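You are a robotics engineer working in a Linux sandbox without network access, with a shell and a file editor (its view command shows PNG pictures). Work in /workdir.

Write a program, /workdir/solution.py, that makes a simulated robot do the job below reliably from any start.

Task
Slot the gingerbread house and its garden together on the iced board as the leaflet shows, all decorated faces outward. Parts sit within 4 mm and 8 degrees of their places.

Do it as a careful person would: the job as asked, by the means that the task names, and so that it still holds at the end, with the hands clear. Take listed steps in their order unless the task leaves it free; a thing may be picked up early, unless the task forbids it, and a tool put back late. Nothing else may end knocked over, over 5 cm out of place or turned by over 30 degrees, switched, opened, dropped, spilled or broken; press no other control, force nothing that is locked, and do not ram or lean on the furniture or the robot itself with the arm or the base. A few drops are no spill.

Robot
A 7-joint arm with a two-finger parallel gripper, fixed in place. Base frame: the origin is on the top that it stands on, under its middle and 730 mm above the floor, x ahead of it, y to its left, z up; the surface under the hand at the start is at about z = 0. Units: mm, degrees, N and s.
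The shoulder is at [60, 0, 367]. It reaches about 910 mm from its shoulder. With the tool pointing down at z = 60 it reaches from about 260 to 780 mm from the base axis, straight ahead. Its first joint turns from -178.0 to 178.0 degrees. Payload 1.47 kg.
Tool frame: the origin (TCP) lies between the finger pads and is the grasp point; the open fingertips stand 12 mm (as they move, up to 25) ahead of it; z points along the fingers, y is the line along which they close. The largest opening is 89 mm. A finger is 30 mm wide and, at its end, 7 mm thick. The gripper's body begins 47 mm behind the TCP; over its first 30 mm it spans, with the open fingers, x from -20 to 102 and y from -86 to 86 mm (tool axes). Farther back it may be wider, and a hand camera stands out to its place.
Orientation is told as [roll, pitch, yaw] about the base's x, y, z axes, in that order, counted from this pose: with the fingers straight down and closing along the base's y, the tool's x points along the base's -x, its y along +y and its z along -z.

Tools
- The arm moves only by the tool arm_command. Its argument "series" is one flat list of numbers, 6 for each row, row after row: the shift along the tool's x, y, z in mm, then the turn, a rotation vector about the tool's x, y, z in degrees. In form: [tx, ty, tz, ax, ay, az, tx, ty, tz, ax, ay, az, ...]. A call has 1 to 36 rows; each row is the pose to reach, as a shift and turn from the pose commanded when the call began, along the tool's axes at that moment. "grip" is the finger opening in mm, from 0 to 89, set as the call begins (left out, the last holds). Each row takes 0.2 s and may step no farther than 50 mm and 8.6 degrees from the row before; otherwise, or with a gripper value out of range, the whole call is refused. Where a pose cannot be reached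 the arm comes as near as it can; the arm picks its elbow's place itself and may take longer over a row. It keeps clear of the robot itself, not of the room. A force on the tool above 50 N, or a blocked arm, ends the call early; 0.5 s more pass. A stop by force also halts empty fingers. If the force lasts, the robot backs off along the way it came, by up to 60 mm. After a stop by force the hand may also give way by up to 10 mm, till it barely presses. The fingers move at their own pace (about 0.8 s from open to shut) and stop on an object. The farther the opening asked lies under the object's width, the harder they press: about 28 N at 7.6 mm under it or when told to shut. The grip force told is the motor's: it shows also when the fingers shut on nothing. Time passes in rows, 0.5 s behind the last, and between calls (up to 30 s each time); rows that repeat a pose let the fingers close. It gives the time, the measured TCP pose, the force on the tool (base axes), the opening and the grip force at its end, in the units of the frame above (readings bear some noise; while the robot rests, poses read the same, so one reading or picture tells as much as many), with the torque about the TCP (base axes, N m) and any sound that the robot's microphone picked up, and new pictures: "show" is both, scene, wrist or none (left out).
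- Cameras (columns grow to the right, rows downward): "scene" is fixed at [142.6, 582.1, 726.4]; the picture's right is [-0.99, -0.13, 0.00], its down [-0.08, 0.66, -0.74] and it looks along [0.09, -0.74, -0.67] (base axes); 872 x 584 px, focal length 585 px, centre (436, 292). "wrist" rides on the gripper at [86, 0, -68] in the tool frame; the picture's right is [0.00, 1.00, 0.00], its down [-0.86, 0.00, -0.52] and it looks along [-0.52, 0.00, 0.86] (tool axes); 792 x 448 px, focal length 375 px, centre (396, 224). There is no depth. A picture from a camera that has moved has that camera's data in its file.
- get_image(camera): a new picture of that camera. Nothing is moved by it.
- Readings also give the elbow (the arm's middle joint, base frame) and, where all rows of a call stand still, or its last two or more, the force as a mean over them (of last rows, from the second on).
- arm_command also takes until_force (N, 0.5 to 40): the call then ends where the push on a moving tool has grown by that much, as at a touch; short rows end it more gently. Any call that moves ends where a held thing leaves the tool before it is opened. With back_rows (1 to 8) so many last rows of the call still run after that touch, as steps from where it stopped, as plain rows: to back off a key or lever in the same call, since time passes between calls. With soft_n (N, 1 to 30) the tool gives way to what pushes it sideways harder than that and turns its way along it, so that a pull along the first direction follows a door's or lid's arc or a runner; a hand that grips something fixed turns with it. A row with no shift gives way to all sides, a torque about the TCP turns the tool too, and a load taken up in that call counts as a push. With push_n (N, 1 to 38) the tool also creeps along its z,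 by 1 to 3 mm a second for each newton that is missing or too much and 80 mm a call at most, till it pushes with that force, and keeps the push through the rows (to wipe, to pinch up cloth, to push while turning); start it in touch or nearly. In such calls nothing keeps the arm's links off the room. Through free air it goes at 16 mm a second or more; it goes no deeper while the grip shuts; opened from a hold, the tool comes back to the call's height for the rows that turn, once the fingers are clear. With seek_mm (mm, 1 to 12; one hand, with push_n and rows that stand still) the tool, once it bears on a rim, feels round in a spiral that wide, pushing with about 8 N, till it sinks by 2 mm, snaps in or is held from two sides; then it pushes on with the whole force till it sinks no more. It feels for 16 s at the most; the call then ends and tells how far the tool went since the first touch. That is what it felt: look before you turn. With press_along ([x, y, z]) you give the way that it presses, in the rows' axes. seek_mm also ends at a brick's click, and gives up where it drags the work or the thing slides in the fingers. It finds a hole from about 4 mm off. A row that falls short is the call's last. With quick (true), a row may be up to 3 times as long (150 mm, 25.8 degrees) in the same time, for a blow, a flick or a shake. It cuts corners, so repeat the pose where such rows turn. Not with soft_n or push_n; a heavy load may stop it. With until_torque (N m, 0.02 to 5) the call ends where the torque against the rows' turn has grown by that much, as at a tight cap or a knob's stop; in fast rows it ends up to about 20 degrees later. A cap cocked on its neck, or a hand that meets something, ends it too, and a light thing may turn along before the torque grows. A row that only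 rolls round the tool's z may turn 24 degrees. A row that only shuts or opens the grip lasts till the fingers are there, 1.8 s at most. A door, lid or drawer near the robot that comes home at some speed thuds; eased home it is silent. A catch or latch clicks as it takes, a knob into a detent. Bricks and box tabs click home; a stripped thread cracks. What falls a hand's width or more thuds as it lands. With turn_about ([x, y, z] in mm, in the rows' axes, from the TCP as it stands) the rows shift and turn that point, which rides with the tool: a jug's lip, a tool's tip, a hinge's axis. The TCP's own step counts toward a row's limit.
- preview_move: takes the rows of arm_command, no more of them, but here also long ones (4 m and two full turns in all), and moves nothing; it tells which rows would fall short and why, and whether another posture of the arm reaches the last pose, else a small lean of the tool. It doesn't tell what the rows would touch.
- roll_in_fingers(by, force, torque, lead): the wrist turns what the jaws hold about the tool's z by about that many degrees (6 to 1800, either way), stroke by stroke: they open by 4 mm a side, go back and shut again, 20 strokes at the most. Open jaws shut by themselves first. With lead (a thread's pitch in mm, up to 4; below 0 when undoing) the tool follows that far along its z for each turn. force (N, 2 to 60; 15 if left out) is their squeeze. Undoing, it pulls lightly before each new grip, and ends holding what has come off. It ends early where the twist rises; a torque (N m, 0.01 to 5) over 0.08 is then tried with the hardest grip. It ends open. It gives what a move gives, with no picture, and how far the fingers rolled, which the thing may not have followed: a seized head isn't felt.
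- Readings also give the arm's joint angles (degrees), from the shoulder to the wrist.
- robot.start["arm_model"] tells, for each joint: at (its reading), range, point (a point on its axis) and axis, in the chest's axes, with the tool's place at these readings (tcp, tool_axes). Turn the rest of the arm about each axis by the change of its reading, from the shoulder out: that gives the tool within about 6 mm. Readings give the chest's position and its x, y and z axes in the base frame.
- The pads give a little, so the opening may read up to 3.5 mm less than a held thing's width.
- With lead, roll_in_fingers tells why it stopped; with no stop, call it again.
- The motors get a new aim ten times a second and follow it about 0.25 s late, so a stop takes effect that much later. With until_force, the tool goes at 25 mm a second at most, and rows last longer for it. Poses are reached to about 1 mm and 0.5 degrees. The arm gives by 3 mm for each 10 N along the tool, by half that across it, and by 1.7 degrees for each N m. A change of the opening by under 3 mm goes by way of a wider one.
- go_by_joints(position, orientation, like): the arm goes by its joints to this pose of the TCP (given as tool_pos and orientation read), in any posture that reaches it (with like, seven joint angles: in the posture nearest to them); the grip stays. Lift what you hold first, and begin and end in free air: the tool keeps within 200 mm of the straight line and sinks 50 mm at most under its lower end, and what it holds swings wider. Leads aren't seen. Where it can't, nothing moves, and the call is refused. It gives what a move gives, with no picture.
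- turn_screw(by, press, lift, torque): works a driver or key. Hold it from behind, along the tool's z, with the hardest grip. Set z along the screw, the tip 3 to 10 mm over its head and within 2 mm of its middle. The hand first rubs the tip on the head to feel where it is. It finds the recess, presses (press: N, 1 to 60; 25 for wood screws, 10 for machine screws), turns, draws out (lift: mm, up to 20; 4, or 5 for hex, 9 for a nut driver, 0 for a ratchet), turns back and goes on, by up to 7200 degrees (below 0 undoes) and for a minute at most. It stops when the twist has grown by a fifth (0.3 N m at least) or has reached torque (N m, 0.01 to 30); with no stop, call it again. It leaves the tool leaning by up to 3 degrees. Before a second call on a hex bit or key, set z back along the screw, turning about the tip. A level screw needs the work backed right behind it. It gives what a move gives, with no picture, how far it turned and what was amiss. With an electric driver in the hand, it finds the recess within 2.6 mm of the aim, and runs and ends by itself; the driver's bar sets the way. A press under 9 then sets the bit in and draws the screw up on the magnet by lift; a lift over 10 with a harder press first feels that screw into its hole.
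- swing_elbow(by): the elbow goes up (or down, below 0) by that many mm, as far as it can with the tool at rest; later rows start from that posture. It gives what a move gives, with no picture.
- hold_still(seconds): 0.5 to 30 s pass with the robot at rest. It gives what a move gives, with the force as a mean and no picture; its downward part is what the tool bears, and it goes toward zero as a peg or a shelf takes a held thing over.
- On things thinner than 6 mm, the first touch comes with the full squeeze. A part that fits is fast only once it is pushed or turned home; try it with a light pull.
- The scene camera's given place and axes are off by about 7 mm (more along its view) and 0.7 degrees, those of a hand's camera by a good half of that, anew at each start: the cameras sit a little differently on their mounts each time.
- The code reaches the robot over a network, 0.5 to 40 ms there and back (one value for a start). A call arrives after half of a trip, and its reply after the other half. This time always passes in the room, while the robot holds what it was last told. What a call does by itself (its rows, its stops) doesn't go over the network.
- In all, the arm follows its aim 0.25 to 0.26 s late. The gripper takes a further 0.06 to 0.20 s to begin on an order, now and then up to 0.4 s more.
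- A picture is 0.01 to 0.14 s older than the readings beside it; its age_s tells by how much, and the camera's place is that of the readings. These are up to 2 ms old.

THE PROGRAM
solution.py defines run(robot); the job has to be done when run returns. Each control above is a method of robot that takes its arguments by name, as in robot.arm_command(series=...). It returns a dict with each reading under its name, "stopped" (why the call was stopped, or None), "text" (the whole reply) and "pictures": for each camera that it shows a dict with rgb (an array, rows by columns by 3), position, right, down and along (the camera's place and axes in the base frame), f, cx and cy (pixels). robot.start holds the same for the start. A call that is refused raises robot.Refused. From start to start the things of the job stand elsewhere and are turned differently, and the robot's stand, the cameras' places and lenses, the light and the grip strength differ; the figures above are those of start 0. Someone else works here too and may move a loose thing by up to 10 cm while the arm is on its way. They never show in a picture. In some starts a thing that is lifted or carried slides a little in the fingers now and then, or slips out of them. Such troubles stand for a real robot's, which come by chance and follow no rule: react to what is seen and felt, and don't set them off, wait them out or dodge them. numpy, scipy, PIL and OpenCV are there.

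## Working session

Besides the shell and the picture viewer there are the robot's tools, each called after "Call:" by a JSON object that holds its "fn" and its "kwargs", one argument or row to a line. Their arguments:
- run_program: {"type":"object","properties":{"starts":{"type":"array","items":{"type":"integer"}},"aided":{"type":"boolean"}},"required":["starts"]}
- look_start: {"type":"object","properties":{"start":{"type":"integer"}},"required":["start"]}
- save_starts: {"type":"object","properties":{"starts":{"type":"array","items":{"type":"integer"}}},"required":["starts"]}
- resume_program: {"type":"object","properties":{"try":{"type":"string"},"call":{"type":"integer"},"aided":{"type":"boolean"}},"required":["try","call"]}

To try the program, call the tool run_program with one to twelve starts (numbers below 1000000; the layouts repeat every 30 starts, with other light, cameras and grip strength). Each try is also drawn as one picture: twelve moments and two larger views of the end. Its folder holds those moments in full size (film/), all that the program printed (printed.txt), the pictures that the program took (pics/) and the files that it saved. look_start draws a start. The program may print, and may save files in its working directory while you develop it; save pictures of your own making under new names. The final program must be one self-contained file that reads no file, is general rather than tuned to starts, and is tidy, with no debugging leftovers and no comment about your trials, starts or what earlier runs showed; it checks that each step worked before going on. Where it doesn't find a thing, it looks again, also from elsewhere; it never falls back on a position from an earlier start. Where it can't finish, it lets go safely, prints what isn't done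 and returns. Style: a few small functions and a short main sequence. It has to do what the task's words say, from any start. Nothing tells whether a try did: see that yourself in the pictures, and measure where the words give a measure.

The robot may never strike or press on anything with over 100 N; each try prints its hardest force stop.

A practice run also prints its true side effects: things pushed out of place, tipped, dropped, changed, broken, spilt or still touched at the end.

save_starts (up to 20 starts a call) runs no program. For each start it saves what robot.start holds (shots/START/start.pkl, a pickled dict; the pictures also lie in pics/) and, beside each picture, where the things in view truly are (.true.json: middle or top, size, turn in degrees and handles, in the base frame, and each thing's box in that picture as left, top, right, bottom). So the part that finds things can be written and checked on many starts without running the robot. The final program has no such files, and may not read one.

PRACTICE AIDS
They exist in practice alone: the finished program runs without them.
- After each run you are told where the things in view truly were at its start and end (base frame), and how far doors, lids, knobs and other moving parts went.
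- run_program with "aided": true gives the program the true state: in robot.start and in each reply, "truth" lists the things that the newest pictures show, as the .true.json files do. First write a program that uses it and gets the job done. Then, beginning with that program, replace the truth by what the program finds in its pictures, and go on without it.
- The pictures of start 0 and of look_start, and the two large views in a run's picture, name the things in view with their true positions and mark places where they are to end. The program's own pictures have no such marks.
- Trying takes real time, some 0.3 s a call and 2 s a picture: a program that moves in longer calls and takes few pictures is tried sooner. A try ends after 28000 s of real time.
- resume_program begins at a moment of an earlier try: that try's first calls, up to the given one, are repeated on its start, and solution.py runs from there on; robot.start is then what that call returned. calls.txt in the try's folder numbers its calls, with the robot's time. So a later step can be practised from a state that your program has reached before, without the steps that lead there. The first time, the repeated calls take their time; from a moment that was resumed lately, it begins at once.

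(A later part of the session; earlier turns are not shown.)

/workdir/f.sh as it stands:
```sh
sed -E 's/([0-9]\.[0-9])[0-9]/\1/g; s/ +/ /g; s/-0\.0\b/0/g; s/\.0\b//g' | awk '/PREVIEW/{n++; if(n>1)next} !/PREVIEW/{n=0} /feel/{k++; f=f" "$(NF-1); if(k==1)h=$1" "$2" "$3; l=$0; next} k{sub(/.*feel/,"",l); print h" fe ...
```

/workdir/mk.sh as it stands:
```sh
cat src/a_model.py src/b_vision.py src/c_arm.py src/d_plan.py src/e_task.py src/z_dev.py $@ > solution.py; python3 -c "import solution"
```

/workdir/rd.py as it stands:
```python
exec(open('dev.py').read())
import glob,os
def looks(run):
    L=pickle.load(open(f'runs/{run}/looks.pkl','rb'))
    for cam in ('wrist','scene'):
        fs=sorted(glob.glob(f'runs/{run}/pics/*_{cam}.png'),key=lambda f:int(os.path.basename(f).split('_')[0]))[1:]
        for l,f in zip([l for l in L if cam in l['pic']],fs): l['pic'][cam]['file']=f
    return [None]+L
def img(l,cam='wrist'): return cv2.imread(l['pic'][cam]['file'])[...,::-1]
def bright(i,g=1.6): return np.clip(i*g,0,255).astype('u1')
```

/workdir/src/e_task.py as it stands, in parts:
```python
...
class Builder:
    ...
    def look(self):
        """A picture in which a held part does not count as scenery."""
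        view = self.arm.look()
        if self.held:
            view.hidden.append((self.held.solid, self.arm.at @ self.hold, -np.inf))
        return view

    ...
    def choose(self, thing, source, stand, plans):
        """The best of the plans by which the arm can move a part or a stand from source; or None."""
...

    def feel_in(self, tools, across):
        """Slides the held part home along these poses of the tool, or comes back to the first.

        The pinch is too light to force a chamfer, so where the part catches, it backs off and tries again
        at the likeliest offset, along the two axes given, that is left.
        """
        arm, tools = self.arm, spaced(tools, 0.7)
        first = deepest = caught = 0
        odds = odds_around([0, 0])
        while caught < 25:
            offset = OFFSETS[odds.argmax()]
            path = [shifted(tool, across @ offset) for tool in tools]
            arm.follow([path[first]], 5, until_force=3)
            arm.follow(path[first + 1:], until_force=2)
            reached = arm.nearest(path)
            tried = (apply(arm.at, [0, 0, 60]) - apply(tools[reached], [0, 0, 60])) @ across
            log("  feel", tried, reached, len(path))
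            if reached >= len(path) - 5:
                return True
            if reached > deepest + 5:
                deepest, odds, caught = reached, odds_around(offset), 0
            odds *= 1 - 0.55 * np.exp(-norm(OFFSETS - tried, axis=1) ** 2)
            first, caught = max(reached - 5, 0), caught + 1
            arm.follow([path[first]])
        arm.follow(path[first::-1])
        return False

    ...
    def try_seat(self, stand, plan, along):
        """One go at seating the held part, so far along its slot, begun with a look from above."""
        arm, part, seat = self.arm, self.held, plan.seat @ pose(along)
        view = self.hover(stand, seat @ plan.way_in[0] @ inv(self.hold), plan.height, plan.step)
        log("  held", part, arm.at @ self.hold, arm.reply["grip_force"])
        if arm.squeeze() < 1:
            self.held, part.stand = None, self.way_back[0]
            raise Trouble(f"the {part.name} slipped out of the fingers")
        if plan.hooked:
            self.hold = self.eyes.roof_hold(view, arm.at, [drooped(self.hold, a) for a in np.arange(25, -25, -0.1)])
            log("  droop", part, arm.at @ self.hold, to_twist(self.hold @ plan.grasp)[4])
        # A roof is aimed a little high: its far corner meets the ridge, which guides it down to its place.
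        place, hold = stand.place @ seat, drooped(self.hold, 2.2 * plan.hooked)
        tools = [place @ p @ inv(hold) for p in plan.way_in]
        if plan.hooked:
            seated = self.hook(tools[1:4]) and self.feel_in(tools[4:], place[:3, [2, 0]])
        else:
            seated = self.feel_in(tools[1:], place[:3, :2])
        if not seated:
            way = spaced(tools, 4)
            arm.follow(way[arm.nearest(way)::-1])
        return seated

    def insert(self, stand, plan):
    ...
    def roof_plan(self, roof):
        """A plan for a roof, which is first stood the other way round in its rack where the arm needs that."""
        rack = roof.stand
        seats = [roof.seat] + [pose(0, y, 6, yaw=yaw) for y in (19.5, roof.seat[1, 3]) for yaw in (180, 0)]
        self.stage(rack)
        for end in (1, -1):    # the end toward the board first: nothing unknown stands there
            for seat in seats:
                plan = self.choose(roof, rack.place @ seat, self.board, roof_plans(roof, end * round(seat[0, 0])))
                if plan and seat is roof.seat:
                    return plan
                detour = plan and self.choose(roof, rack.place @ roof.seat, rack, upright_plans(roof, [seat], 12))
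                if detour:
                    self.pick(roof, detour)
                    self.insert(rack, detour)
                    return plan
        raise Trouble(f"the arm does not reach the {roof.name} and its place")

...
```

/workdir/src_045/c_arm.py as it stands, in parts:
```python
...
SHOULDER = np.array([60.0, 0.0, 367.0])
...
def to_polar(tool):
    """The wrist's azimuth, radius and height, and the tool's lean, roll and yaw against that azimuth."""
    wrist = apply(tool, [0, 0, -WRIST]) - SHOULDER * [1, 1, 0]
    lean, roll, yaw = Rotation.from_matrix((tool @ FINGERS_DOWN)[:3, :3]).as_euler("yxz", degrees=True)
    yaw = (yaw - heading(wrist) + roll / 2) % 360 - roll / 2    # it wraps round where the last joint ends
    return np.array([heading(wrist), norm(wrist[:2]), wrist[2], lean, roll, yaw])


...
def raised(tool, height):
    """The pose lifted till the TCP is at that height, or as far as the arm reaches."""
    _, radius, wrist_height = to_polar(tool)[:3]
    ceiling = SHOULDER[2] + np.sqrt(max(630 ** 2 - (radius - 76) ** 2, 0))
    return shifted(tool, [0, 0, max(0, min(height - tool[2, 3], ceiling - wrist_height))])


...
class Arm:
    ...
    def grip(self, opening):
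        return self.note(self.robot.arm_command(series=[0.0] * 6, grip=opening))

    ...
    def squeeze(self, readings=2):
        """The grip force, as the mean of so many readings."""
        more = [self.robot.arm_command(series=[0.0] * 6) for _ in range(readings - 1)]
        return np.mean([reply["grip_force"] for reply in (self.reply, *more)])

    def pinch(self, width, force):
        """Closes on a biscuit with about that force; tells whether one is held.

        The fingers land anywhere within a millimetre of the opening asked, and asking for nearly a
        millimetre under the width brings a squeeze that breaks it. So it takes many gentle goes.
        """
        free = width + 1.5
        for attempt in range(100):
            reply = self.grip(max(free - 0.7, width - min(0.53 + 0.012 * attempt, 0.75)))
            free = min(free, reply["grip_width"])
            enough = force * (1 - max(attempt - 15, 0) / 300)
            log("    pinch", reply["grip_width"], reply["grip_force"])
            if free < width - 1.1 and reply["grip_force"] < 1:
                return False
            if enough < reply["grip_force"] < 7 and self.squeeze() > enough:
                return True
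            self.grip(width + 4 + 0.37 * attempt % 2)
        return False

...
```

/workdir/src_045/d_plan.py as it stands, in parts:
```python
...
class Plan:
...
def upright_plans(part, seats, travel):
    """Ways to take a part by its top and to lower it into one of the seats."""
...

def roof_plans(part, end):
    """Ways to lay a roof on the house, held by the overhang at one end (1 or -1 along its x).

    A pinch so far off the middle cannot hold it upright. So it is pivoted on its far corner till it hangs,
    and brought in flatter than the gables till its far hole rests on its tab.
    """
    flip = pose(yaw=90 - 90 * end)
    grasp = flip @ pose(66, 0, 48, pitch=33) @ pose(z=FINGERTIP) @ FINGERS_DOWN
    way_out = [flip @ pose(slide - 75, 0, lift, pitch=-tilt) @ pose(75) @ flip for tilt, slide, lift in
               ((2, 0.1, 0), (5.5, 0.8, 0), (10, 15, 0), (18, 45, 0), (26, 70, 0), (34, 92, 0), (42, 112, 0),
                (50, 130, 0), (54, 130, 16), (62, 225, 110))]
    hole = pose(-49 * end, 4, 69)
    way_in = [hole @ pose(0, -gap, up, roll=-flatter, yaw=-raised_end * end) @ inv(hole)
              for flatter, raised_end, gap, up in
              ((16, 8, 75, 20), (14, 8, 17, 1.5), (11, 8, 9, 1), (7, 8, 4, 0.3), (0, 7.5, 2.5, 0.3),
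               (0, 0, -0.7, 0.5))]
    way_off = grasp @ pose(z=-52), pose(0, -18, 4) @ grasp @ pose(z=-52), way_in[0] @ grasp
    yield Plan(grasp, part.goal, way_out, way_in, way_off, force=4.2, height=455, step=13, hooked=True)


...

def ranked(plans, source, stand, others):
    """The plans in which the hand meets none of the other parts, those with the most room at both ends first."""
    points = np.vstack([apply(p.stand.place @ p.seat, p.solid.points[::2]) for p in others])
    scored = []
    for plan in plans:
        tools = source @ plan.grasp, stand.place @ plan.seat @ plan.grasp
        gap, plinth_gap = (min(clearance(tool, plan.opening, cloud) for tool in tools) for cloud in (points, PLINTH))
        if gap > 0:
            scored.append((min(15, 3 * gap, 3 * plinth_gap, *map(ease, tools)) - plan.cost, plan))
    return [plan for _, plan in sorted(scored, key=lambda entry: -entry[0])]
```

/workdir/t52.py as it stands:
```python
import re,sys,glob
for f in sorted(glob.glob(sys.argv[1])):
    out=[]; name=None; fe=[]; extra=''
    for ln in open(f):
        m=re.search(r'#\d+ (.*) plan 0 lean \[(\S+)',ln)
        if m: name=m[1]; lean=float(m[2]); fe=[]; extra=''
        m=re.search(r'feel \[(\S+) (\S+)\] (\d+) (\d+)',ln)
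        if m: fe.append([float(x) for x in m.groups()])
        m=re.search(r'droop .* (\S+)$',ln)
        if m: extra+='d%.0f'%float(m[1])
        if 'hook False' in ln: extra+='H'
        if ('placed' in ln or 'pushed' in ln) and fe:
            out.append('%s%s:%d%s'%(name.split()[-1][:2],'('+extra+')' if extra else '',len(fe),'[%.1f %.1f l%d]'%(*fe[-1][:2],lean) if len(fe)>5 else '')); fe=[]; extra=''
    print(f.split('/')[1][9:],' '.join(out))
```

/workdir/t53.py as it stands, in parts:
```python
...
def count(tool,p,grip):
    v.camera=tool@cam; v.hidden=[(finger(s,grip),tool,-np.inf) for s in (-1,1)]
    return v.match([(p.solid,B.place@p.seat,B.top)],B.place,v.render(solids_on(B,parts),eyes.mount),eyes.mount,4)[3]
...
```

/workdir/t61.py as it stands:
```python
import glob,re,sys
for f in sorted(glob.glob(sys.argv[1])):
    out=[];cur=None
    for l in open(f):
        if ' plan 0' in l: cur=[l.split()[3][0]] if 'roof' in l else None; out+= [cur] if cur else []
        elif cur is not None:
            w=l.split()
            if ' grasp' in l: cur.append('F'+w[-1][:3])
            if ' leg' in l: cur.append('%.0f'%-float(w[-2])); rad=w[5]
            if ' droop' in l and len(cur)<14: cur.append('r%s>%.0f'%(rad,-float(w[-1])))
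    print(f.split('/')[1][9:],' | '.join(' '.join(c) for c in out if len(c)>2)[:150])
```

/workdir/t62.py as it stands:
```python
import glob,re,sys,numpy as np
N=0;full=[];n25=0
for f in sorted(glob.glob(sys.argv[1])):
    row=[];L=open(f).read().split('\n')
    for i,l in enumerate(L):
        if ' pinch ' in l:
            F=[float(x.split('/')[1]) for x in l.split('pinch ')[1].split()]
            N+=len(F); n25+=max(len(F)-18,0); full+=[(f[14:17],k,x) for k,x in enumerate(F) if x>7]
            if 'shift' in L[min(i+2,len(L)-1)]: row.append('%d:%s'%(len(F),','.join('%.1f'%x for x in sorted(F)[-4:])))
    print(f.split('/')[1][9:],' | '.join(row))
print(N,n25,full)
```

```bash
cd /workdir && python3 - <<'E'
import re
def sub(f,a,b):
    s=open(f).read(); assert s.count(a)==1,(f,a,s.count(a)); open(f,'w').write(s.replace(a,b))
sub('src/c_arm.py','''    _, radius, wrist_height = to_polar(tool)[:3]
    ceiling = SHOULDER[2] + np.sqrt(max(630 ** 2 - (radius - 76) ** 2, 0))
''','''    _, radius, wrist_height, _, roll, _ = to_polar(tool)
    ceiling = SHOULDER[2] + np.sqrt(max(630 ** 2 - (radius - 76 + abs(roll)) ** 2, 80 ** 2))
''')
sub('src/c_arm.py','''        The fingers land anywhere within a millimetre of the opening asked, and asking for nearly a
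        millimetre under the width brings a squeeze that breaks it. So it takes many gentle goes.
        """
        free = width + 1.5
        for attempt in range(100):
            reply = self.grip(max(free - 0.7, width - min(0.53 + 0.012 * attempt, 0.75)))
            free = min(free, reply["grip_width"])
            enough = force * (1 - max(attempt - 15, 0) / 300)
''','''        The fingers land anywhere within a millimetre of the opening asked, and asking for a millimetre
        under the width may bring a squeeze that breaks it. So it takes many gentle goes, and asks for
        more only of a gripper that has proved too weak.
        """
        free = width + 1.5
        for attempt in range(100):
            gentle = max(free - 0.7, width - min(0.53 + 0.012 * attempt, 0.75))
            reply = self.grip(gentle if attempt < 50 else gentle - 1.25)
            free = min(free, reply["grip_width"])
            enough = force * (1 - max(attempt % 50 - 15, 0) / 400)
''')
sub('src/c_arm.py','''reply["grip_force"] < 7 and''','''reply["grip_force"] < 10 and''')
sub('src/d_plan.py','''def roof_plans(part, end):
    """Ways to lay''','''def hooking_plan(part, end):
    """The way to lay''')
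sub('src/d_plan.py','''    yield Plan(grasp, part.goal,''','''    return Plan(grasp, part.goal,''')
sub('src/d_plan.py','''def ranked(plans''','''def awkward(plan, stand):
    """Whether the arm is nearly folded up or stretched out where the plan ends."""
    return not 270 < to_polar(stand.place @ plan.seat @ plan.way_in[0] @ plan.grasp)[1] < 610


def ranked(plans''')
sub('src/e_task.py','''            for seat in seats:
                plan = self.choose(roof, rack.place @ seat, self.board, roof_plans(roof, end * round(seat[0, 0])))
                if plan and seat is roof.seat:
                    return plan
                detour = plan and self.choose(roof, rack.place @ roof.seat, rack, upright_plans(roof, [seat], 12))
''','''            options = [(seat, hooking_plan(roof, end * round(seat[0, 0]))) for seat in seats]
            for seat, plan in sorted(options, key=lambda option: awkward(option[1], self.board)):
                if not self.choose(roof, rack.place @ seat, self.board, [plan]):
                    continue
                if seat is roof.seat:
                    return plan
                detour = self.choose(roof, rack.place @ roof.seat, rack, upright_plans(roof, [seat], 12))
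''')
sub('src/e_task.py','''        if arm.squeeze() < 1:
            self.held, part.stand = None, self.way_back[0]
            raise''','''        if not self.still_holds():
            raise''')
sub('src/e_task.py','''    def feel_in(self''','''    def still_holds(self):
        """Whether a part is in the fingers; one that has left them is next looked for where it came from."""
        if self.held and self.arm.squeeze() < 1:
            self.held.stand, self.held = self.way_back[0], None
        return bool(self.held)

    def feel_in(self''')
sub('src/e_task.py','''        if self.held:
            with suppress(Trouble):
                return self.insert(*self.way_back)''','''        if self.still_holds():
            with suppress(Trouble):
                return self.insert(*self.way_back)''')
E
sh mk.sh
```

```text
(no output)
```

Call:
{"fn": "run_program", "kwargs": {
  "starts": [218,234,14,1,248,264,249,240,261,266]
}}

```text
start 218: the program ran to its end; ended at 1893 s after 1507 calls; force stops 0; side effects: none; picture: runs/048_start218/film.png
truly, at the start (base frame, mm): iced board middle [252.0, 331.0, 10.0], turned -83.0 degrees; ridge biscuit middle [373.0, 4.0, 36.0], turned -76.0 degrees; door gable middle [305.0, 662.0, 63.0], turned -93.0 degrees; window gable middle [344.0, 660.0, 63.0], turned -93.0 degrees; chimney biscuit middle [253.0, -113.0, 36.0], turned -76.0 degrees; gingerbread man middle [260.0, 64.0, 44.0], turned -76.0 degrees; snowman biscuit middle [280.0, -19.0, 45.0], turned -76.0 degrees; wall biscuit middle [149.0, 669.0, 43.0], turned -93.0 degrees; roof biscuit middle [227.0, 665.0, 56.0], turned -93.0 degrees; forked tree biscuit middle [300.0, -101.0, 47.0], turned -76.0 degrees; pointed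 tree biscuit middle [307.0, 75.0, 51.0], turned -76.0 degrees; fence biscuit middle [213.0, 53.0, 30.0], turned -76.0 degrees; wall biscuit middle [188.0, 667.0, 43.0], turned -93.0 degrees; roof biscuit middle [266.0, 663.0, 56.0], turned -93.0 degrees; forked tree biscuit middle [346.0, -90.0, 47.0], turned -76.0 degrees; pointed tree biscuit middle [327.0, -7.0, 51.0], turned -76.0 degrees
truly, at the end (base frame, mm): iced board middle [264.0, 332.0, 10.0], turned -79.0 degrees; ridge biscuit middle [294.0, 338.0, 137.0], turned 11.0 degrees; door gable middle [249.0, 329.0, 76.0], turned -79.0 degrees; window gable middle [337.0, 346.0, 76.0], turned 101.0 degrees; chimney biscuit middle [294.0, 338.0, 165.0], turned -79.0 degrees; gingerbread man middle [175.0, 358.0, 46.0], turned -79.0 degrees; snowman biscuit middle [191.0, 275.0, 47.0], turned -79.0 degrees; wall biscuit middle [285.0, 382.0, 44.0], turned -169.0 degrees; roof biscuit middle [286.0, 381.0, 100.0], turned -169.0 degrees; forked tree biscuit middle [316.0, 218.0, 48.0], turned -79.0 degrees; pointed tree biscuit middle [270.0, 457.0, 64.0], turned 10.0 degrees; fence biscuit middle [161.0, 430.0, 31.0], turned 101.0 degrees; wall biscuit middle [301.0, 294.0, 44.0], turned 11.0 degrees; roof biscuit middle [301.0, 294.0, 100.0], turned 11.0 degrees; forked tree biscuit middle [270.0, 458.0, 48.0], turned -79.0 degrees; pointed tree biscuit middle [315.0, 218.0, 64.0], turned 11.0 degrees
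cpu 12 clock 1893.0 last: 1893.0 c1506 #111   find again board 0.94 [1.43 0.40 -0.41]

start 234: the program ran to its end; ended at 1725 s after 1332 calls; force stops 0; side effects: none; picture: runs/048_start234/film.png
truly, at the start (base frame, mm): iced board middle [266.0, 342.0, 10.0], turned -86.0 degrees; ridge biscuit middle [404.0, -7.0, 36.0], turned -86.0 degrees; door gable middle [271.0, 638.0, 63.0], turned -83.0 degrees; window gable middle [309.0, 643.0, 63.0], turned -83.0 degrees; chimney biscuit middle [267.0, -103.0, 36.0], turned -86.0 degrees; gingerbread man middle [302.0, 70.0, 44.0], turned -86.0 degrees; snowman biscuit middle [309.0, -15.0, 45.0], turned -86.0 degrees; wall biscuit middle [116.0, 621.0, 43.0], turned -83.0 degrees; roof biscuit middle [193.0, 630.0, 56.0], turned -83.0 degrees; forked tree biscuit middle [315.0, -99.0, 47.0], turned -86.0 degrees; pointed tree biscuit middle [350.0, 74.0, 51.0], turned -86.0 degrees; fence biscuit middle [254.0, 66.0, 30.0], turned -86.0 degrees; wall biscuit middle [154.0, 625.0, 43.0], turned -83.0 degrees; roof biscuit middle [232.0, 634.0, 56.0], turned -83.0 degrees; forked tree biscuit middle [363.0, -96.0, 47.0], turned -86.0 degrees; pointed tree biscuit middle [357.0, -11.0, 51.0], turned -86.0 degrees
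truly, at the end (base frame, mm): iced board middle [274.0, 342.0, 10.0], turned -83.0 degrees; ridge biscuit middle [303.0, 346.0, 137.0], turned 7.0 degrees; door gable middle [259.0, 341.0, 76.0], turned -83.0 degrees; window gable middle [348.0, 352.0, 76.0], turned 97.0 degrees; chimney biscuit middle [303.0, 346.0, 165.0], turned -83.0 degrees; gingerbread man middle [187.0, 374.0, 46.0], turned -83.0 degrees; snowman biscuit middle [197.0, 290.0, 47.0], turned -83.0 degrees; wall biscuit middle [297.0, 391.0, 44.0], turned -173.0 degrees; roof biscuit middle [298.0, 390.0, 100.0], turned -173.0 degrees; forked tree biscuit middle [319.0, 225.0, 48.0], turned -83.0 degrees; pointed tree biscuit middle [287.0, 468.0, 64.0], turned 7.0 degrees; fence biscuit middle [178.0, 446.0, 31.0], turned 97.0 degrees; wall biscuit middle [309.0, 301.0, 44.0], turned 7.0 degrees; roof biscuit middle [309.0, 302.0, 100.0], turned 7.0 degrees; forked tree biscuit middle [288.0, 467.0, 48.0], turned -83.0 degrees; pointed tree biscuit middle [318.0, 226.0, 64.0], turned 7.0 degrees
cpu 12 clock 1725.1 last: 1725.1 c1331 #111   find again board 0.94 [2.02 -0.15 0.10]

start 14: the program ran to its end; ended at 1746 s after 1390 calls; force stops 0; side effects: none; picture: runs/048_start14/film.png
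truly, at the start (base frame, mm): iced board middle [241.0, 220.0, 10.0], turned -91.0 degrees; ridge biscuit middle [395.0, -92.0, 36.0], turned -90.0 degrees; door gable middle [386.0, 526.0, 63.0], turned -98.0 degrees; window gable middle [425.0, 520.0, 63.0], turned -98.0 degrees; chimney biscuit middle [250.0, -176.0, 36.0], turned -90.0 degrees; gingerbread man middle [299.0, -7.0, 44.0], turned -90.0 degrees; snowman biscuit middle [299.0, -92.0, 45.0], turned -90.0 degrees; wall biscuit middle [232.0, 548.0, 43.0], turned -98.0 degrees; roof biscuit middle [309.0, 537.0, 56.0], turned -98.0 degrees; forked tree biscuit middle [298.0, -177.0, 47.0], turned -90.0 degrees; pointed tree biscuit middle [347.0, -7.0, 51.0], turned -90.0 degrees; fence biscuit middle [251.0, -6.0, 30.0], turned -90.0 degrees; wall biscuit middle [270.0, 542.0, 43.0], turned -98.0 degrees; roof biscuit middle [347.0, 531.0, 56.0], turned -98.0 degrees; forked tree biscuit middle [346.0, -177.0, 47.0], turned -90.0 degrees; pointed tree biscuit middle [347.0, -92.0, 51.0], turned -90.0 degrees
truly, at the end (base frame, mm): iced board middle [275.0, 223.0, 10.0], turned -82.0 degrees; ridge biscuit middle [304.0, 226.0, 137.0], turned 7.0 degrees; door gable middle [260.0, 221.0, 76.0], turned -83.0 degrees; window gable middle [348.0, 232.0, 76.0], turned 98.0 degrees; chimney biscuit middle [304.0, 226.0, 165.0], turned -82.0 degrees; gingerbread man middle [188.0, 253.0, 46.0], turned -82.0 degrees; snowman biscuit middle [198.0, 170.0, 47.0], turned -82.0 degrees; roof biscuit middle [299.0, 270.0, 100.0], turned -173.0 degrees; forked tree biscuit middle [320.0, 106.0, 48.0], turned -82.0 degrees; pointed tree biscuit middle [289.0, 347.0, 64.0], turned 7.0 degrees; fence biscuit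 middle [178.0, 326.0, 31.0], turned -82.0 degrees; roof biscuit middle [309.0, 182.0, 100.0], turned 7.0 degrees; forked tree biscuit middle [288.0, 347.0, 48.0], turned -82.0 degrees; pointed tree biscuit middle [320.0, 106.0, 64.0], turned 7.0 degrees; fence biscuit middle [209.0, 98.0, 31.0], turned 98.0 degrees; gingerbread house leaflet middle [571.0, 304.0, 133.0], turned -90.0 degrees
cpu 13 clock 1746.0 last: 1746.0 c1389 #115   find again board 0.83 [-0.51 -0.36 0.15]

start 1: the program ran to its end; ended at 1683 s after 1326 calls; force stops 0; side effects: none; picture: runs/048_start1/film.png
truly, at the start (base frame, mm): iced board middle [278.0, 28.0, 10.0], turned -88.0 degrees; ridge biscuit middle [276.0, -286.0, 36.0], turned -87.0 degrees; door gable middle [291.0, 312.0, 63.0], turned -92.0 degrees; chimney biscuit middle [137.0, -380.0, 36.0], turned -87.0 degrees; gingerbread man middle [175.0, -207.0, 44.0], turned -87.0 degrees; snowman biscuit middle [180.0, -292.0, 45.0], turned -87.0 degrees; wall biscuit middle [135.0, 317.0, 43.0], turned -92.0 degrees; roof biscuit middle [213.0, 314.0, 56.0], turned -92.0 degrees; forked tree biscuit middle [185.0, -377.0, 47.0], turned -87.0 degrees; pointed tree biscuit middle [223.0, -204.0, 51.0], turned -87.0 degrees; fence biscuit middle [127.0, -210.0, 30.0], turned -87.0 degrees; wall biscuit middle [174.0, 316.0, 43.0], turned -92.0 degrees; roof biscuit middle [252.0, 313.0, 56.0], turned -92.0 degrees; forked tree biscuit middle [233.0, -374.0, 47.0], turned -87.0 degrees; pointed tree biscuit middle [228.0, -289.0, 51.0], turned -87.0 degrees; fence biscuit middle [132.0, -295.0, 30.0], turned -87.0 degrees
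truly, at the end (base frame, mm): iced board middle [278.0, 28.0, 10.0], turned -88.0 degrees; ridge biscuit middle [308.0, 29.0, 137.0], turned 4.0 degrees; door gable middle [263.0, 26.0, 76.0], turned -87.0 degrees; window gable middle [353.0, 32.0, 76.0], turned 93.0 degrees; chimney biscuit middle [137.0, -380.0, 36.0], turned -87.0 degrees; gingerbread man middle [175.0, -207.0, 44.0], turned -87.0 degrees; snowman biscuit middle [180.0, -292.0, 45.0], turned -87.0 degrees; wall biscuit middle [306.0, 74.0, 44.0], turned -177.0 degrees; roof biscuit middle [245.0, 150.0, 94.0], turned -5.0 degrees; forked tree biscuit middle [185.0, -377.0, 47.0], turned -87.0 degrees; pointed tree biscuit middle [223.0, -204.0, 51.0], turned -87.0 degrees; fence biscuit middle [127.0, -210.0, 30.0], turned -87.0 degrees; wall biscuit middle [310.0, -16.0, 44.0], turned 3.0 degrees; roof biscuit middle [311.0, -15.0, 100.0], turned 4.0 degrees; forked tree biscuit middle [233.0, -374.0, 47.0], turned -87.0 degrees; pointed tree biscuit middle [228.0, -289.0, 51.0], turned -87.0 degrees
Trying again: the left roof does not go in
Not finished: the left roof has had to be set down.
Not done: the left roof
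Not done: the chimney
Not done: the left forked tree
Not done: the right forked tree
Not done: the left pointed tree
Not done: the right pointed tree
Not done: the left fence
Not done: the right fence
Not done: the gingerbread man
Not done: the snowman
cpu 13 clock 1682.8 last: 1651.3 c1316 #76   feel [1.71 2.54] 29 201

start 248: the program ran to its end; ended at 1346 s after 980 calls; force stops 0; side effects: none; picture: runs/048_start248/film.png
truly, at the start (base frame, mm): iced board middle [252.0, 331.0, 10.0], turned -83.0 degrees; ridge biscuit middle [373.0, 4.0, 36.0], turned -76.0 degrees; door gable middle [305.0, 662.0, 63.0], turned -93.0 degrees; window gable middle [344.0, 660.0, 63.0], turned -93.0 degrees; chimney biscuit middle [253.0, -113.0, 36.0], turned -76.0 degrees; gingerbread man middle [260.0, 64.0, 44.0], turned -76.0 degrees; snowman biscuit middle [280.0, -19.0, 45.0], turned -76.0 degrees; wall biscuit middle [149.0, 669.0, 43.0], turned -93.0 degrees; roof biscuit middle [227.0, 665.0, 56.0], turned -93.0 degrees; forked tree biscuit middle [300.0, -101.0, 47.0], turned -76.0 degrees; pointed tree biscuit middle [307.0, 75.0, 51.0], turned -76.0 degrees; fence biscuit middle [213.0, 53.0, 30.0], turned -76.0 degrees; wall biscuit middle [188.0, 667.0, 43.0], turned -93.0 degrees; roof biscuit middle [266.0, 663.0, 56.0], turned -93.0 degrees; forked tree biscuit middle [346.0, -90.0, 47.0], turned -76.0 degrees; pointed tree biscuit middle [327.0, -7.0, 51.0], turned -76.0 degrees
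truly, at the end (base frame, mm): iced board middle [264.0, 333.0, 10.0], turned -79.0 degrees; ridge biscuit middle [294.0, 338.0, 137.0], turned 12.0 degrees; door gable middle [250.0, 330.0, 76.0], turned -79.0 degrees; window gable middle [338.0, 347.0, 76.0], turned 101.0 degrees; chimney biscuit middle [294.0, 338.0, 165.0], turned -79.0 degrees; gingerbread man middle [176.0, 358.0, 46.0], turned -79.0 degrees; snowman biscuit middle [191.0, 276.0, 47.0], turned -79.0 degrees; wall biscuit middle [285.0, 383.0, 44.0], turned -169.0 degrees; roof biscuit middle [285.0, 382.0, 100.0], turned -169.0 degrees; forked tree biscuit middle [316.0, 219.0, 48.0], turned -79.0 degrees; pointed tree biscuit middle [270.0, 458.0, 64.0], turned 11.0 degrees; fence biscuit middle [161.0, 430.0, 31.0], turned 101.0 degrees; wall biscuit middle [302.0, 294.0, 44.0], turned 11.0 degrees; roof biscuit middle [302.0, 295.0, 100.0], turned 11.0 degrees; forked tree biscuit middle [270.0, 458.0, 48.0], turned -79.0 degrees; pointed tree biscuit middle [316.0, 219.0, 64.0], turned 11.0 degrees
cpu 12 clock 1346.2 last: 1346.2 c979 #112   find again board 0.90 [0.77 -0.08 -0.02]

start 264: the program ran to its end; ended at 317 s after 260 calls; force stops 0; side effects: none; picture: runs/048_start264/film.png
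truly, at the start (base frame, mm): iced board middle [266.0, 342.0, 10.0], turned -86.0 degrees; ridge biscuit middle [404.0, -7.0, 36.0], turned -86.0 degrees; door gable middle [271.0, 638.0, 63.0], turned -83.0 degrees; window gable middle [309.0, 643.0, 63.0], turned -83.0 degrees; chimney biscuit middle [267.0, -103.0, 36.0], turned -86.0 degrees; gingerbread man middle [302.0, 70.0, 44.0], turned -86.0 degrees; snowman biscuit middle [309.0, -15.0, 45.0], turned -86.0 degrees; wall biscuit middle [116.0, 621.0, 43.0], turned -83.0 degrees; roof biscuit middle [193.0, 630.0, 56.0], turned -83.0 degrees; forked tree biscuit middle [315.0, -99.0, 47.0], turned -86.0 degrees; pointed tree biscuit middle [350.0, 74.0, 51.0], turned -86.0 degrees; fence biscuit middle [254.0, 66.0, 30.0], turned -86.0 degrees; wall biscuit middle [154.0, 625.0, 43.0], turned -83.0 degrees; roof biscuit middle [232.0, 634.0, 56.0], turned -83.0 degrees; forked tree biscuit middle [363.0, -96.0, 47.0], turned -86.0 degrees; pointed tree biscuit middle [357.0, -11.0, 51.0], turned -86.0 degrees
truly, at the end (base frame, mm): iced board middle [266.0, 342.0, 10.0], turned -86.0 degrees; ridge biscuit middle [404.0, -7.0, 36.0], turned -86.0 degrees; door gable middle [260.0, 637.0, 63.0], turned -84.0 degrees; window gable middle [296.0, 391.0, 76.0], turned 5.0 degrees; chimney biscuit middle [267.0, -103.0, 36.0], turned -86.0 degrees; gingerbread man middle [302.0, 70.0, 44.0], turned -86.0 degrees; snowman biscuit middle [309.0, -15.0, 45.0], turned -86.0 degrees; wall biscuit middle [114.0, 620.0, 43.0], turned -84.0 degrees; roof biscuit middle [191.0, 629.0, 56.0], turned -84.0 degrees; forked tree biscuit middle [315.0, -99.0, 47.0], turned -86.0 degrees; pointed tree biscuit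 middle [350.0, 74.0, 51.0], turned -86.0 degrees; fence biscuit middle [254.0, 66.0, 30.0], turned -86.0 degrees; wall biscuit middle [153.0, 624.0, 43.0], turned -84.0 degrees; roof biscuit middle [230.0, 633.0, 56.0], turned -84.0 degrees; forked tree biscuit middle [363.0, -96.0, 47.0], turned -86.0 degrees; pointed tree biscuit middle [357.0, -11.0, 51.0], turned -86.0 degrees
Trying again: the fingers met something above the right wall
Trying again: the fingers met something above the right wall
Not finished: the fingers met something above the right wall.
Not done: the right wall
Not done: the window gable
Not done: the door gable
Not done: the ridge
Not done: the right roof
Not done: the left roof
Not done: the chimney
Not done: the left forked tree
Not done: the right forked tree
Not done: the left pointed tree
Not done: the right pointed tree
Not done: the left fence
Not done: the right fence
Not done: the gingerbread man
Not done: the snowman
cpu 5 clock 317.1 last:  304.8 c250 #20   there -

start 249: the program ran to its end; ended at 1243 s after 947 calls; force stops 0; side effects: none; picture: runs/048_start249/film.png
truly, at the start (base frame, mm): iced board middle [445.0, -168.0, 10.0], turned 137.0 degrees; ridge biscuit middle [244.0, 142.0, 36.0], turned 116.0 degrees; door gable middle [652.0, -374.0, 63.0], turned 127.0 degrees; window gable middle [621.0, -397.0, 63.0], turned 127.0 degrees; chimney biscuit middle [337.0, 281.0, 36.0], turned 116.0 degrees; gingerbread man middle [368.0, 107.0, 44.0], turned 116.0 degrees; snowman biscuit middle [331.0, 184.0, 45.0], turned 116.0 degrees; wall biscuit middle [777.0, -280.0, 43.0], turned 127.0 degrees; roof biscuit middle [715.0, -327.0, 56.0], turned 127.0 degrees; forked tree biscuit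 middle [294.0, 260.0, 47.0], turned 116.0 degrees; pointed tree biscuit middle [324.0, 86.0, 51.0], turned 116.0 degrees; fence biscuit middle [411.0, 128.0, 30.0], turned 116.0 degrees; wall biscuit middle [746.0, -303.0, 43.0], turned 127.0 degrees; roof biscuit middle [683.0, -350.0, 56.0], turned 127.0 degrees; forked tree biscuit middle [250.0, 239.0, 47.0], turned 116.0 degrees; pointed tree biscuit middle [287.0, 163.0, 51.0], turned 116.0 degrees
truly, at the end (base frame, mm): iced board middle [445.0, -168.0, 10.0], turned 137.0 degrees; ridge biscuit middle [425.0, -190.0, 137.0], turned -133.0 degrees; door gable middle [455.0, -157.0, 76.0], turned 137.0 degrees; window gable middle [395.0, -223.0, 76.0], turned -43.0 degrees; chimney biscuit middle [425.0, -190.0, 165.0], turned 137.0 degrees; gingerbread man middle [531.0, -136.0, 46.0], turned 137.0 degrees; snowman biscuit middle [470.0, -78.0, 47.0], turned 137.0 degrees; wall biscuit middle [458.0, -220.0, 44.0], turned 48.0 degrees; roof biscuit middle [458.0, -220.0, 100.0], turned 48.0 degrees; forked tree biscuit middle [336.0, -107.0, 48.0], turned 137.0 degrees; pointed tree biscuit middle [514.0, -272.0, 64.0], turned -133.0 degrees; fence biscuit middle [585.0, -185.0, 31.0], turned 137.0 degrees; wall biscuit middle [391.0, -159.0, 44.0], turned -132.0 degrees; roof biscuit middle [392.0, -160.0, 100.0], turned -132.0 degrees; forked tree biscuit middle [514.0, -272.0, 48.0], turned 137.0 degrees; pointed tree biscuit middle [336.0, -107.0, 64.0], turned -133.0 degrees
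cpu 12 clock 1243.2 last: 1243.2 c946 #109   find again board 0.94 [1.81 0.15 -0.16]

start 240: the program ran to its end; ended at 1434 s after 1065 calls; force stops 0; side effects: none; picture: runs/048_start240/film.png
truly, at the start (base frame, mm): iced board middle [292.0, -118.0, 10.0], turned -94.0 degrees; ridge biscuit middle [357.0, -483.0, 36.0], turned -110.0 degrees; door gable middle [327.0, 212.0, 63.0], turned -86.0 degrees; window gable middle [366.0, 214.0, 63.0], turned -86.0 degrees; chimney biscuit middle [192.0, -513.0, 36.0], turned -110.0 degrees; gingerbread man middle [296.0, -371.0, 44.0], turned -110.0 degrees; snowman biscuit middle [267.0, -450.0, 45.0], turned -110.0 degrees; roof biscuit middle [249.0, 206.0, 56.0], turned -86.0 degrees; forked tree biscuit middle [237.0, -530.0, 47.0], turned -110.0 degrees; pointed tree biscuit middle [341.0, -387.0, 51.0], turned -110.0 degrees; fence biscuit middle [251.0, -354.0, 30.0], turned -110.0 degrees; wall biscuit middle [210.0, 204.0, 43.0], turned -86.0 degrees; roof biscuit middle [288.0, 209.0, 56.0], turned -86.0 degrees; forked tree biscuit middle [282.0, -547.0, 47.0], turned -110.0 degrees; pointed tree biscuit middle [312.0, -467.0, 51.0], turned -110.0 degrees; fence biscuit middle [222.0, -434.0, 30.0], turned -110.0 degrees
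truly, at the end (base frame, mm): iced board middle [292.0, -118.0, 10.0], turned -94.0 degrees; ridge biscuit middle [322.0, -121.0, 137.0], turned 176.0 degrees; door gable middle [277.0, -117.0, 76.0], turned -94.0 degrees; window gable middle [367.0, -124.0, 76.0], turned 86.0 degrees; chimney biscuit middle [323.0, -121.0, 165.0], turned -94.0 degrees; gingerbread man middle [213.0, -71.0, 46.0], turned -94.0 degrees; snowman biscuit middle [207.0, -155.0, 47.0], turned -94.0 degrees; wall biscuit middle [325.0, -76.0, 44.0], turned 176.0 degrees; roof biscuit middle [326.0, -76.0, 100.0], turned 176.0 degrees; forked tree biscuit middle [314.0, -242.0, 48.0], turned -94.0 degrees; pointed tree biscuit middle [331.0, 1.0, 64.0], turned -5.0 degrees; fence biscuit middle [218.0, 2.0, 31.0], turned 86.0 degrees; wall biscuit middle [319.0, -165.0, 44.0], turned -4.0 degrees; roof biscuit middle [319.0, -165.0, 100.0], turned -4.0 degrees; forked tree biscuit middle [330.0, 1.0, 48.0], turned -94.0 degrees; pointed tree biscuit middle [314.0, -243.0, 64.0], turned -4.0 degrees
cpu 11 clock 1434.3 last: 1434.3 c1063 #109   find again board 0.87 [0.48 0.32 -0.02]

start 261: the program ran to its end; ended at 1492 s after 1117 calls; force stops 0; side effects: none; picture: runs/048_start261/film.png
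truly, at the start (base frame, mm): iced board middle [263.0, -123.0, 10.0], turned -86.0 degrees; ridge biscuit middle [380.0, -481.0, 36.0], turned -92.0 degrees; door gable middle [398.0, 158.0, 63.0], turned -94.0 degrees; window gable middle [437.0, 155.0, 63.0], turned -94.0 degrees; chimney biscuit middle [232.0, -560.0, 36.0], turned -92.0 degrees; gingerbread man middle [287.0, -392.0, 44.0], turned -92.0 degrees; snowman biscuit middle [284.0, -477.0, 45.0], turned -92.0 degrees; wall biscuit middle [243.0, 170.0, 43.0], turned -94.0 degrees; roof biscuit middle [321.0, 164.0, 56.0], turned -94.0 degrees; forked tree biscuit middle [280.0, -562.0, 47.0], turned -92.0 degrees; pointed tree biscuit middle [335.0, -394.0, 51.0], turned -92.0 degrees; fence biscuit middle [239.0, -390.0, 30.0], turned -92.0 degrees; wall biscuit middle [282.0, 167.0, 43.0], turned -94.0 degrees; roof biscuit middle [359.0, 161.0, 56.0], turned -94.0 degrees; forked tree biscuit middle [328.0, -564.0, 47.0], turned -92.0 degrees; pointed tree biscuit middle [332.0, -479.0, 51.0], turned -92.0 degrees
truly, at the end (base frame, mm): iced board middle [284.0, -122.0, 10.0], turned -93.0 degrees; ridge biscuit middle [313.0, -123.0, 137.0], turned -2.0 degrees; door gable middle [268.0, -121.0, 76.0], turned -92.0 degrees; window gable middle [358.0, -125.0, 76.0], turned 87.0 degrees; chimney biscuit middle [313.0, -123.0, 165.0], turned -92.0 degrees; gingerbread man middle [204.0, -77.0, 46.0], turned -92.0 degrees; snowman biscuit middle [200.0, -160.0, 47.0], turned -92.0 degrees; wall biscuit middle [315.0, -78.0, 44.0], turned 178.0 degrees; roof biscuit middle [315.0, -79.0, 100.0], turned 178.0 degrees; forked tree biscuit middle [309.0, -246.0, 48.0], turned -93.0 degrees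; pointed tree biscuit middle [320.0, -1.0, 64.0], turned -3.0 degrees; fence biscuit middle [207.0, -3.0, 31.0], turned -93.0 degrees; wall biscuit middle [311.0, -168.0, 44.0], turned -2.0 degrees; roof biscuit middle [311.0, -167.0, 100.0], turned -2.0 degrees; forked tree biscuit middle [320.0, -1.0, 48.0], turned -93.0 degrees; pointed tree biscuit middle [309.0, -245.0, 64.0], turned -2.0 degrees
cpu 12 clock 1491.6 last: 1491.6 c1115 #112   find again board 0.83 [0.50 -0.47 -0.25]

start 266: the program ran to its end; ended at 1683 s after 1344 calls; force stops 0; side effects: none; picture: runs/048_start266/film.png
truly, at the start (base frame, mm): iced board middle [291.0, -261.0, 10.0], turned -86.0 degrees; ridge biscuit middle [285.0, -595.0, 36.0], turned -74.0 degrees; door gable middle [387.0, 64.0, 63.0], turned -86.0 degrees; window gable middle [425.0, 67.0, 63.0], turned -86.0 degrees; chimney biscuit middle [170.0, -716.0, 36.0], turned -74.0 degrees; gingerbread man middle [170.0, -540.0, 44.0], turned -74.0 degrees; snowman biscuit middle [193.0, -621.0, 45.0], turned -74.0 degrees; wall biscuit middle [231.0, 53.0, 43.0], turned -86.0 degrees; roof biscuit middle [309.0, 59.0, 56.0], turned -86.0 degrees; forked tree biscuit middle [216.0, -703.0, 47.0], turned -74.0 degrees; pointed tree biscuit middle [216.0, -527.0, 51.0], turned -74.0 degrees; fence biscuit middle [123.0, -553.0, 30.0], turned -74.0 degrees; wall biscuit middle [270.0, 56.0, 43.0], turned -86.0 degrees; roof biscuit middle [348.0, 61.0, 56.0], turned -86.0 degrees; forked tree biscuit middle [262.0, -690.0, 47.0], turned -74.0 degrees; pointed tree biscuit middle [239.0, -608.0, 51.0], turned -74.0 degrees
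truly, at the end (base frame, mm): iced board middle [291.0, -261.0, 10.0], turned -86.0 degrees; ridge biscuit middle [322.0, -260.0, 137.0], turned 3.0 degrees; door gable middle [277.0, -262.0, 76.0], turned -86.0 degrees; window gable middle [367.0, -257.0, 76.0], turned 94.0 degrees; chimney biscuit middle [322.0, -259.0, 165.0], turned -87.0 degrees; gingerbread man middle [207.0, -225.0, 46.0], turned -86.0 degrees; snowman biscuit middle [212.0, -308.0, 47.0], turned -87.0 degrees; wall biscuit middle [318.0, -215.0, 44.0], turned -176.0 degrees; roof biscuit middle [318.0, -215.0, 100.0], turned -177.0 degrees; forked tree biscuit middle [329.0, -382.0, 48.0], turned -86.0 degrees; pointed tree biscuit middle [313.0, -138.0, 64.0], turned 3.0 degrees; fence biscuit middle [202.0, -152.0, 31.0], turned 94.0 degrees; wall biscuit middle [324.0, -305.0, 44.0], turned 4.0 degrees; roof biscuit middle [324.0, -304.0, 100.0], turned 3.0 degrees; forked tree biscuit middle [313.0, -138.0, 48.0], turned -87.0 degrees; pointed tree biscuit middle [329.0, -382.0, 64.0], turned 4.0 degrees
cpu 12 clock 1683.3 last: 1683.3 c1342 #109   find again board 0.91 [0.49 0.21 -0.07]
```

```bash
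cd /workdir && python3 t61.py 'runs/048*/log.txt'; python3 t62.py 'runs/048*/log.txt'; python3 t52.py 'runs/048*/log.txt'; grep -c 'SHORT\|REFUSED\|HEARD' runs/048*/log.txt | grep -v ':0'
```

```text
1 r F4.8 -0 -1 -0 -0 -0 r480>-0 | l F3.3 F4.6 16 17 17 17 17 17 r474>17 r474>18 r474>17 r474>17 r474>17 1 1 -1 3
14 r F4.7 6 6 6 6 8 r527>7 | l F3.6 F4.4 1 1 2 2 2 3 r451>3
218 r F4.3 7 7 8 8 9 r619>9 | l F3.5 F4.3 1 2 2 2 2 3 r528>4
234 r F6.8 -0 0 0 0 r632>0 | l F3.2 F4.2 5 6 6 6 7 7 8 r536>8
240 r F4.3 1 1 1 2 2 r490>1 | l F4.2 F4.5 2 2 2 2 2 3 r524>3
248 r F4.3 2 2 2 2 3 r621>3 | l F3.5 F4.7 2 2 2 3 2 3 r531>4
249 r F4.9 2 2 2 2 3 r495>3 | l F3.7 F4.5 3 5 4 5 4 5 5 r453>5
261 r F4.4 1 1 1 1 1 r446>1 | l F3.7 F4.4 0 0 0 1 1 2 r497>2
264 
266 r F4.6 7 8 7 9 r503>9 | l F3.6 F4.4 7 8 8 13 13 13 13 r587>14
1 53:3.7,3.8,4.2,4.8 | 51:3.1,3.4,3.8,4.6
14 52:3.8,4.2,4.7,15.1 | 54:3.5,4.0,4.2,4.4
218 55:3.9,4.0,4.2,4.3 | 62:4.3,4.3,4.3,4.5
234 52:3.1,3.5,6.8,16.8 | 50:3.2,3.3,4.2,4.2
240 29:3.9,4.1,4.2,4.3 | 14:1.5,2.5,2.9,4.5
248 23:3.0,3.5,4.0,4.3 | 27:2.7,2.9,3.4,4.7
249 20:3.4,3.7,3.8,4.9 | 13:2.6,3.3,3.6,4.5
261 28:3.8,3.9,4.2,4.4 | 21:3.6,3.7,4.0,4.4
264 
266 53:3.5,3.6,4.0,4.6 | 51:3.5,3.6,4.4,15.4
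2167 547 [('14/', 27, 15.1), ('218', 19, 14.5), ('234', 50, 16.8), ('266', 27, 15.4)]
1 wa:1 wa:4 ga:1 ga:1 ri:1 ro(d0):2 ro:1
14 wa:1 wa:1 ga:1 ga:1 ri:1 ro(d-7):3 ro:1 ro(d-3):4 ch:1 bo:1 bo:1 tr:1 tr:18[0.2 -0.8 l0] tr:1 tr:1 fe:4 fe:8[-1.7 0.0 l20] ma:10[-0.5 1.3 l-10] sn:17[1.4 -0.7 l5]
218 wa:1 wa:1 ga:1 ga:1 ri:2 ro(d-9):5 ro:1 ro(d-4):3 ch:1 bo:1 tr:1 tr:3 tr:1 tr:1 fe:5 fe:3 ma:2 sn:1
234 wa:1 wa:1 ga:1 ga:1 ri:1 ro(d-0):2 ro:1 ro(d-8):5 ch:1 bo:1 tr:1 tr:10[1.2 1.3 l0] tr:1 tr:1 fe:1 fe:22[-0.2 -0.9 l20] ma:1 sn:4
240 wa:5 wa:1 ga:1 ga:1 ri:1 ro(d-1):1 ro:1 ro(d-3):3 ch:3 tr:1 tr:1 tr:1 tr:1 fe:28[-0.1 -0.2 l35] fe:13[-0.6 -0.3 l0] ma:1 sn:1
248 wa:1 wa:1 ga:1 ga:1 ri:1 ro(d-3):3 ro:1 ro(d-4):2 ch:1 bo:1 tr:1 tr:6[1.8 0.2 l0] tr:1 tr:1 fe:7[0.1 -1.7 l35] fe:1 ma:2 sn:2
249 wa:1 wa:2 ga:1 ga:1 ri:1 ro(d-3):3 ro:1 ro(d-5):5 ch:1 tr:1 tr:3 tr:1 tr:1 fe:4 fe:3 ma:2 sn:3
261 wa:1 wa:3 ga:1 ga:1 ri:1 ro(d-1):2 ro:1 ro(d-2):1 ch:1 bo:1 tr:5 tr:4 tr:1 tr:1 fe:26[-0.5 0.1 l40] fe:2 ma:22[0.9 -0.3 l45] sn:3
264 wa:37[-4.6 -0.5 l-5]
266 wa:4 wa:1 ga:1 ga:1 ri:1 ro(d-9):2 ro:2 ro(d-14):8[1.2 0.5 l0] ch:1 tr:2 tr:1 tr:1 tr:1 fe:1 fe:6[0.9 0.1 l0] ma:1 sn:2
runs/048_start1/log.txt:1
runs/048_start14/log.txt:25
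runs/048_start218/log.txt:2
runs/048_start234/log.txt:1
runs/048_start240/log.txt:2
runs/048_start248/log.txt:1
runs/048_start249/log.txt:1
runs/048_start261/log.txt:2
runs/048_start264/log.txt:1
runs/048_start266/log.txt:2
```

```bash
cd /workdir && head -n 12 runs/048_start264/log.txt | sh f.sh 170; cat v2.py; python3 v2.py 048_start264 3,4,5,6,7,10; grep -h survey runs/04[058]*/log.txt | sed 's/.*\] \[//' | tr '\n' ' '; echo; sed -n '/left roof plan/,$p' runs/048_start1/log.txt | sh f.sh 150 | head -48
```

```text
 14 c10 #3 REFUSED go_by_joints it found no way there; nothing moved
 53.7 c41 #9 survey [-2.2 2.4 -9.9 0.1 0.1 -0.3] [0.9 0.6 0.8]
 55.8 c44 #9 left wall plan 0 lean [-5 0]
 64 c49 #10 high large rack True 0.7
 66 c51 #11 sight large rack 0.6 [-0.3 -0.9 0]
 66 c51 #11 there -
 76.9 c59 #11 pinch 9.2/0.2 9/0 9/0.1 7.9/1.4 8/0.4 7.9/0.1 8.5/0.1 8.3/3.9
 91.3 c74 #11 grasp [0.1 0.6 0.3 0.2 -0.2 0.2] 3.9
 101.9 c80 #12 high board True 0.9
 104 c82 #13 sight board 1 [0 -0.1 0]
 104 c82 #13 held - 3.3
108.8 c85 #13 feel x1: 3
import sys
exec(open('rd.py').read())
def restore(l):
    stands,parts=make_kit(); eyes=Eyes(stands,parts); eyes.mount=l['mount']; eyes.wood=l['wood']
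    for s,p in zip(stands,l['places']): s.place=p
    for p,(k,seat) in zip(parts,l['parts']): p.stand=stands[k] if k is not None else None; p.seat=seat
    v=View(dict(l['pic']['wrist'],rgb=img(l)),[(finger(s,l['grip']),l['at'],-np.inf) for s in (-1,1)])
    return stands,parts,eyes,v
def over(l,k=2):
    stands,parts,eyes,v=restore(l); im=cv2.resize(bright(img(l),1.3),None,fx=k,fy=k)
    for p in parts:
        if p.stand and p.stand.place is not None:
            for q in v.project(p.solid.points,p.stand.place@p.seat,eyes.mount): 
                if abs(q).max()<3000: cv2.circle(im,tuple(np.int32((q+.5)*k)),1,(0,255,255),-1)
    for s in stands:
        if s.place is not None:
            for q in v.project(s.slabs[-1].points,s.place,eyes.mount):
                if abs(q).max()<3000: cv2.circle(im,tuple(np.int32((q+.5)*k)),1,(255,0,255),-1)
    return im
if __name__=='__main__':
    L=looks(sys.argv[1]); idx=[int(a) for a in sys.argv[2].split(',')]
    sheet([over(L[i]) for i in idx],'v/a.png',cols=2,scale=float(sys.argv[3]) if len(sys.argv)>3 else .5)
0.90 0.88 0.92] 0.94 0.85 0.90] 0.92 0.86 0.93] 0.90 0.88 0.91] 0.89 0.89 0.94] 0.95 0.91 0.93] 0.94 0.91 0.91] 0.95 0.85 0.92] 0.92 0.85 0.93] 0.93 0.88 0.92] 0.92 0.86 0.92] 0.91 0.88 0.92] 0.94 0.92 0.90] 0.94 0.86 0.87] 0.95 0.85 0.91] 0.95 0.88 0.91] 0.92 0.85 0.93] 0.92 0.88 0.93] 0.89 0.87 0.87] 0.90 0.87 0.91] 0.93 0.90 0.93] 0.92 0.83 0.92] 0.84 0.88 0.92] 0.92 0.74 0.88] 0.88 0.85 0.92] 0.89 0.91 0.91] 0.94 0.92 0.90] 0.92 0.90 0.93] 0.94 0.87 0.91] 0.94 0.89 0.94] 0.86 0.91 0.92] 0.97 0.94 0.93] 0.91 0.61 0.89] 0.96 0.92 0.85] 
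 659.1 c538 #45 left roof plan 0 lean [33 0]
 659.1 c540 #45 left roof plan 0 lean [0 0]
 662.5 c543 #46 high large rack True 0.9
 664.3 c545 #47 sight large rack 0.8 [-0.8 0.1 0]
 664.3 c545 #47 there -
 670 c548 #47 pinch 8.1/0 8.1/2.4 8.1/0.4 8.3/2.4 8.1/0.5 8.2/0.1 8/3.3
 681.4 c561 #47 grasp [0.4 0.8 -0.6 0.2 0.2 0.1] 3.3
 691.3 c567 #48 high large rack True 1
 693.4 c569 #49 sight large rack 1 [-0.3 -0.5 0]
 693.4 c569 #49 held - 3.2
701.6 c572 #49 feel x1: 21 last [0.4 0.4] 21 24
 705.8 c576 #50 placed - True
 716 c582 #51 high large rack True 1
 718 c584 #52 sight large rack 0.9 [0.8 0.4 0]
 718 c584 #52 there -
 723 c587 #52 pinch 8.1/0.2 7.9/2.9 7.8/0 8/0.1 8/2 7.9/0.6 7.9/0.2 8.3/0 8.1/2.8 8.1/0.4 8/2.4 7.9/0.2 7.7/1.6 7.8/0.6 7.9/0.7 7.9/0 8.1/0.7 8.1/0 8/
 821.5 c688 #52 grasp [0 0.7 0.3 0 0 0] 4.6
 822.9 c689 #53 shift -
 839.9 c694 #54 leg [55 330 671 -29 0 213] -16.3 5.2
 842.7 c696 #55 leg [40 330 671 -29 0 166] -16.6 5.3
 845.2 c698 #56 leg [25 330 671 -29 0 118] -16.7 4.9
 847.3 c700 #57 leg [10 330 671 -29 0 71] -17.3 4.9
 849.5 c702 #58 leg [-6 330 671 -29 0 30] -16.8 5
 851.8 c704 #59 leg [-6 474 569 -29 60 23] -17.1 5
 857.3 c706 #60 high board True 0.9
 862.7 c708 #61 sight board 0.9 [1.6 -0.1 0.1]
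 862.7 c708 #61 held - 6
 862.7 c709 #61 droop - -17
 871.1 c715 #61 hook False 9.3 11.3
 878.9 c718 #62 sight board 0.8 [0 -0.4 0]
 878.9 c718 #62 held - 4.7
 878.9 c719 #62 droop - -17.5
 887.3 c725 #62 hook False 8.4 10.8
 895.1 c728 #63 sight board 0.8 [0 0 0]
 895.1 c728 #63 held - 5.6
 895.1 c729 #63 droop - -17.4
 903.3 c735 #63 hook False 9.3 10.6
 911 c738 #64 sight board 0.8 [0 0.2 0]
 911 c738 #64 held - 5.6
 911 c739 #64 droop - -16.9
 919.2 c745 #64 hook False 5.5 6.5
 927 c748 #65 sight board 0.7 [0 -0.2 0]
 927 c748 #65 held - 5.1
 927 c749 #65 droop - -16.9
 935.2 c755 #65 hook False 4.9 6.8
 943 c758 #66 sight board 0.8 [0.2 0.1 0]
 943 c758 #66 held - 5.3
 943 c759 #66 droop - -16.7
```

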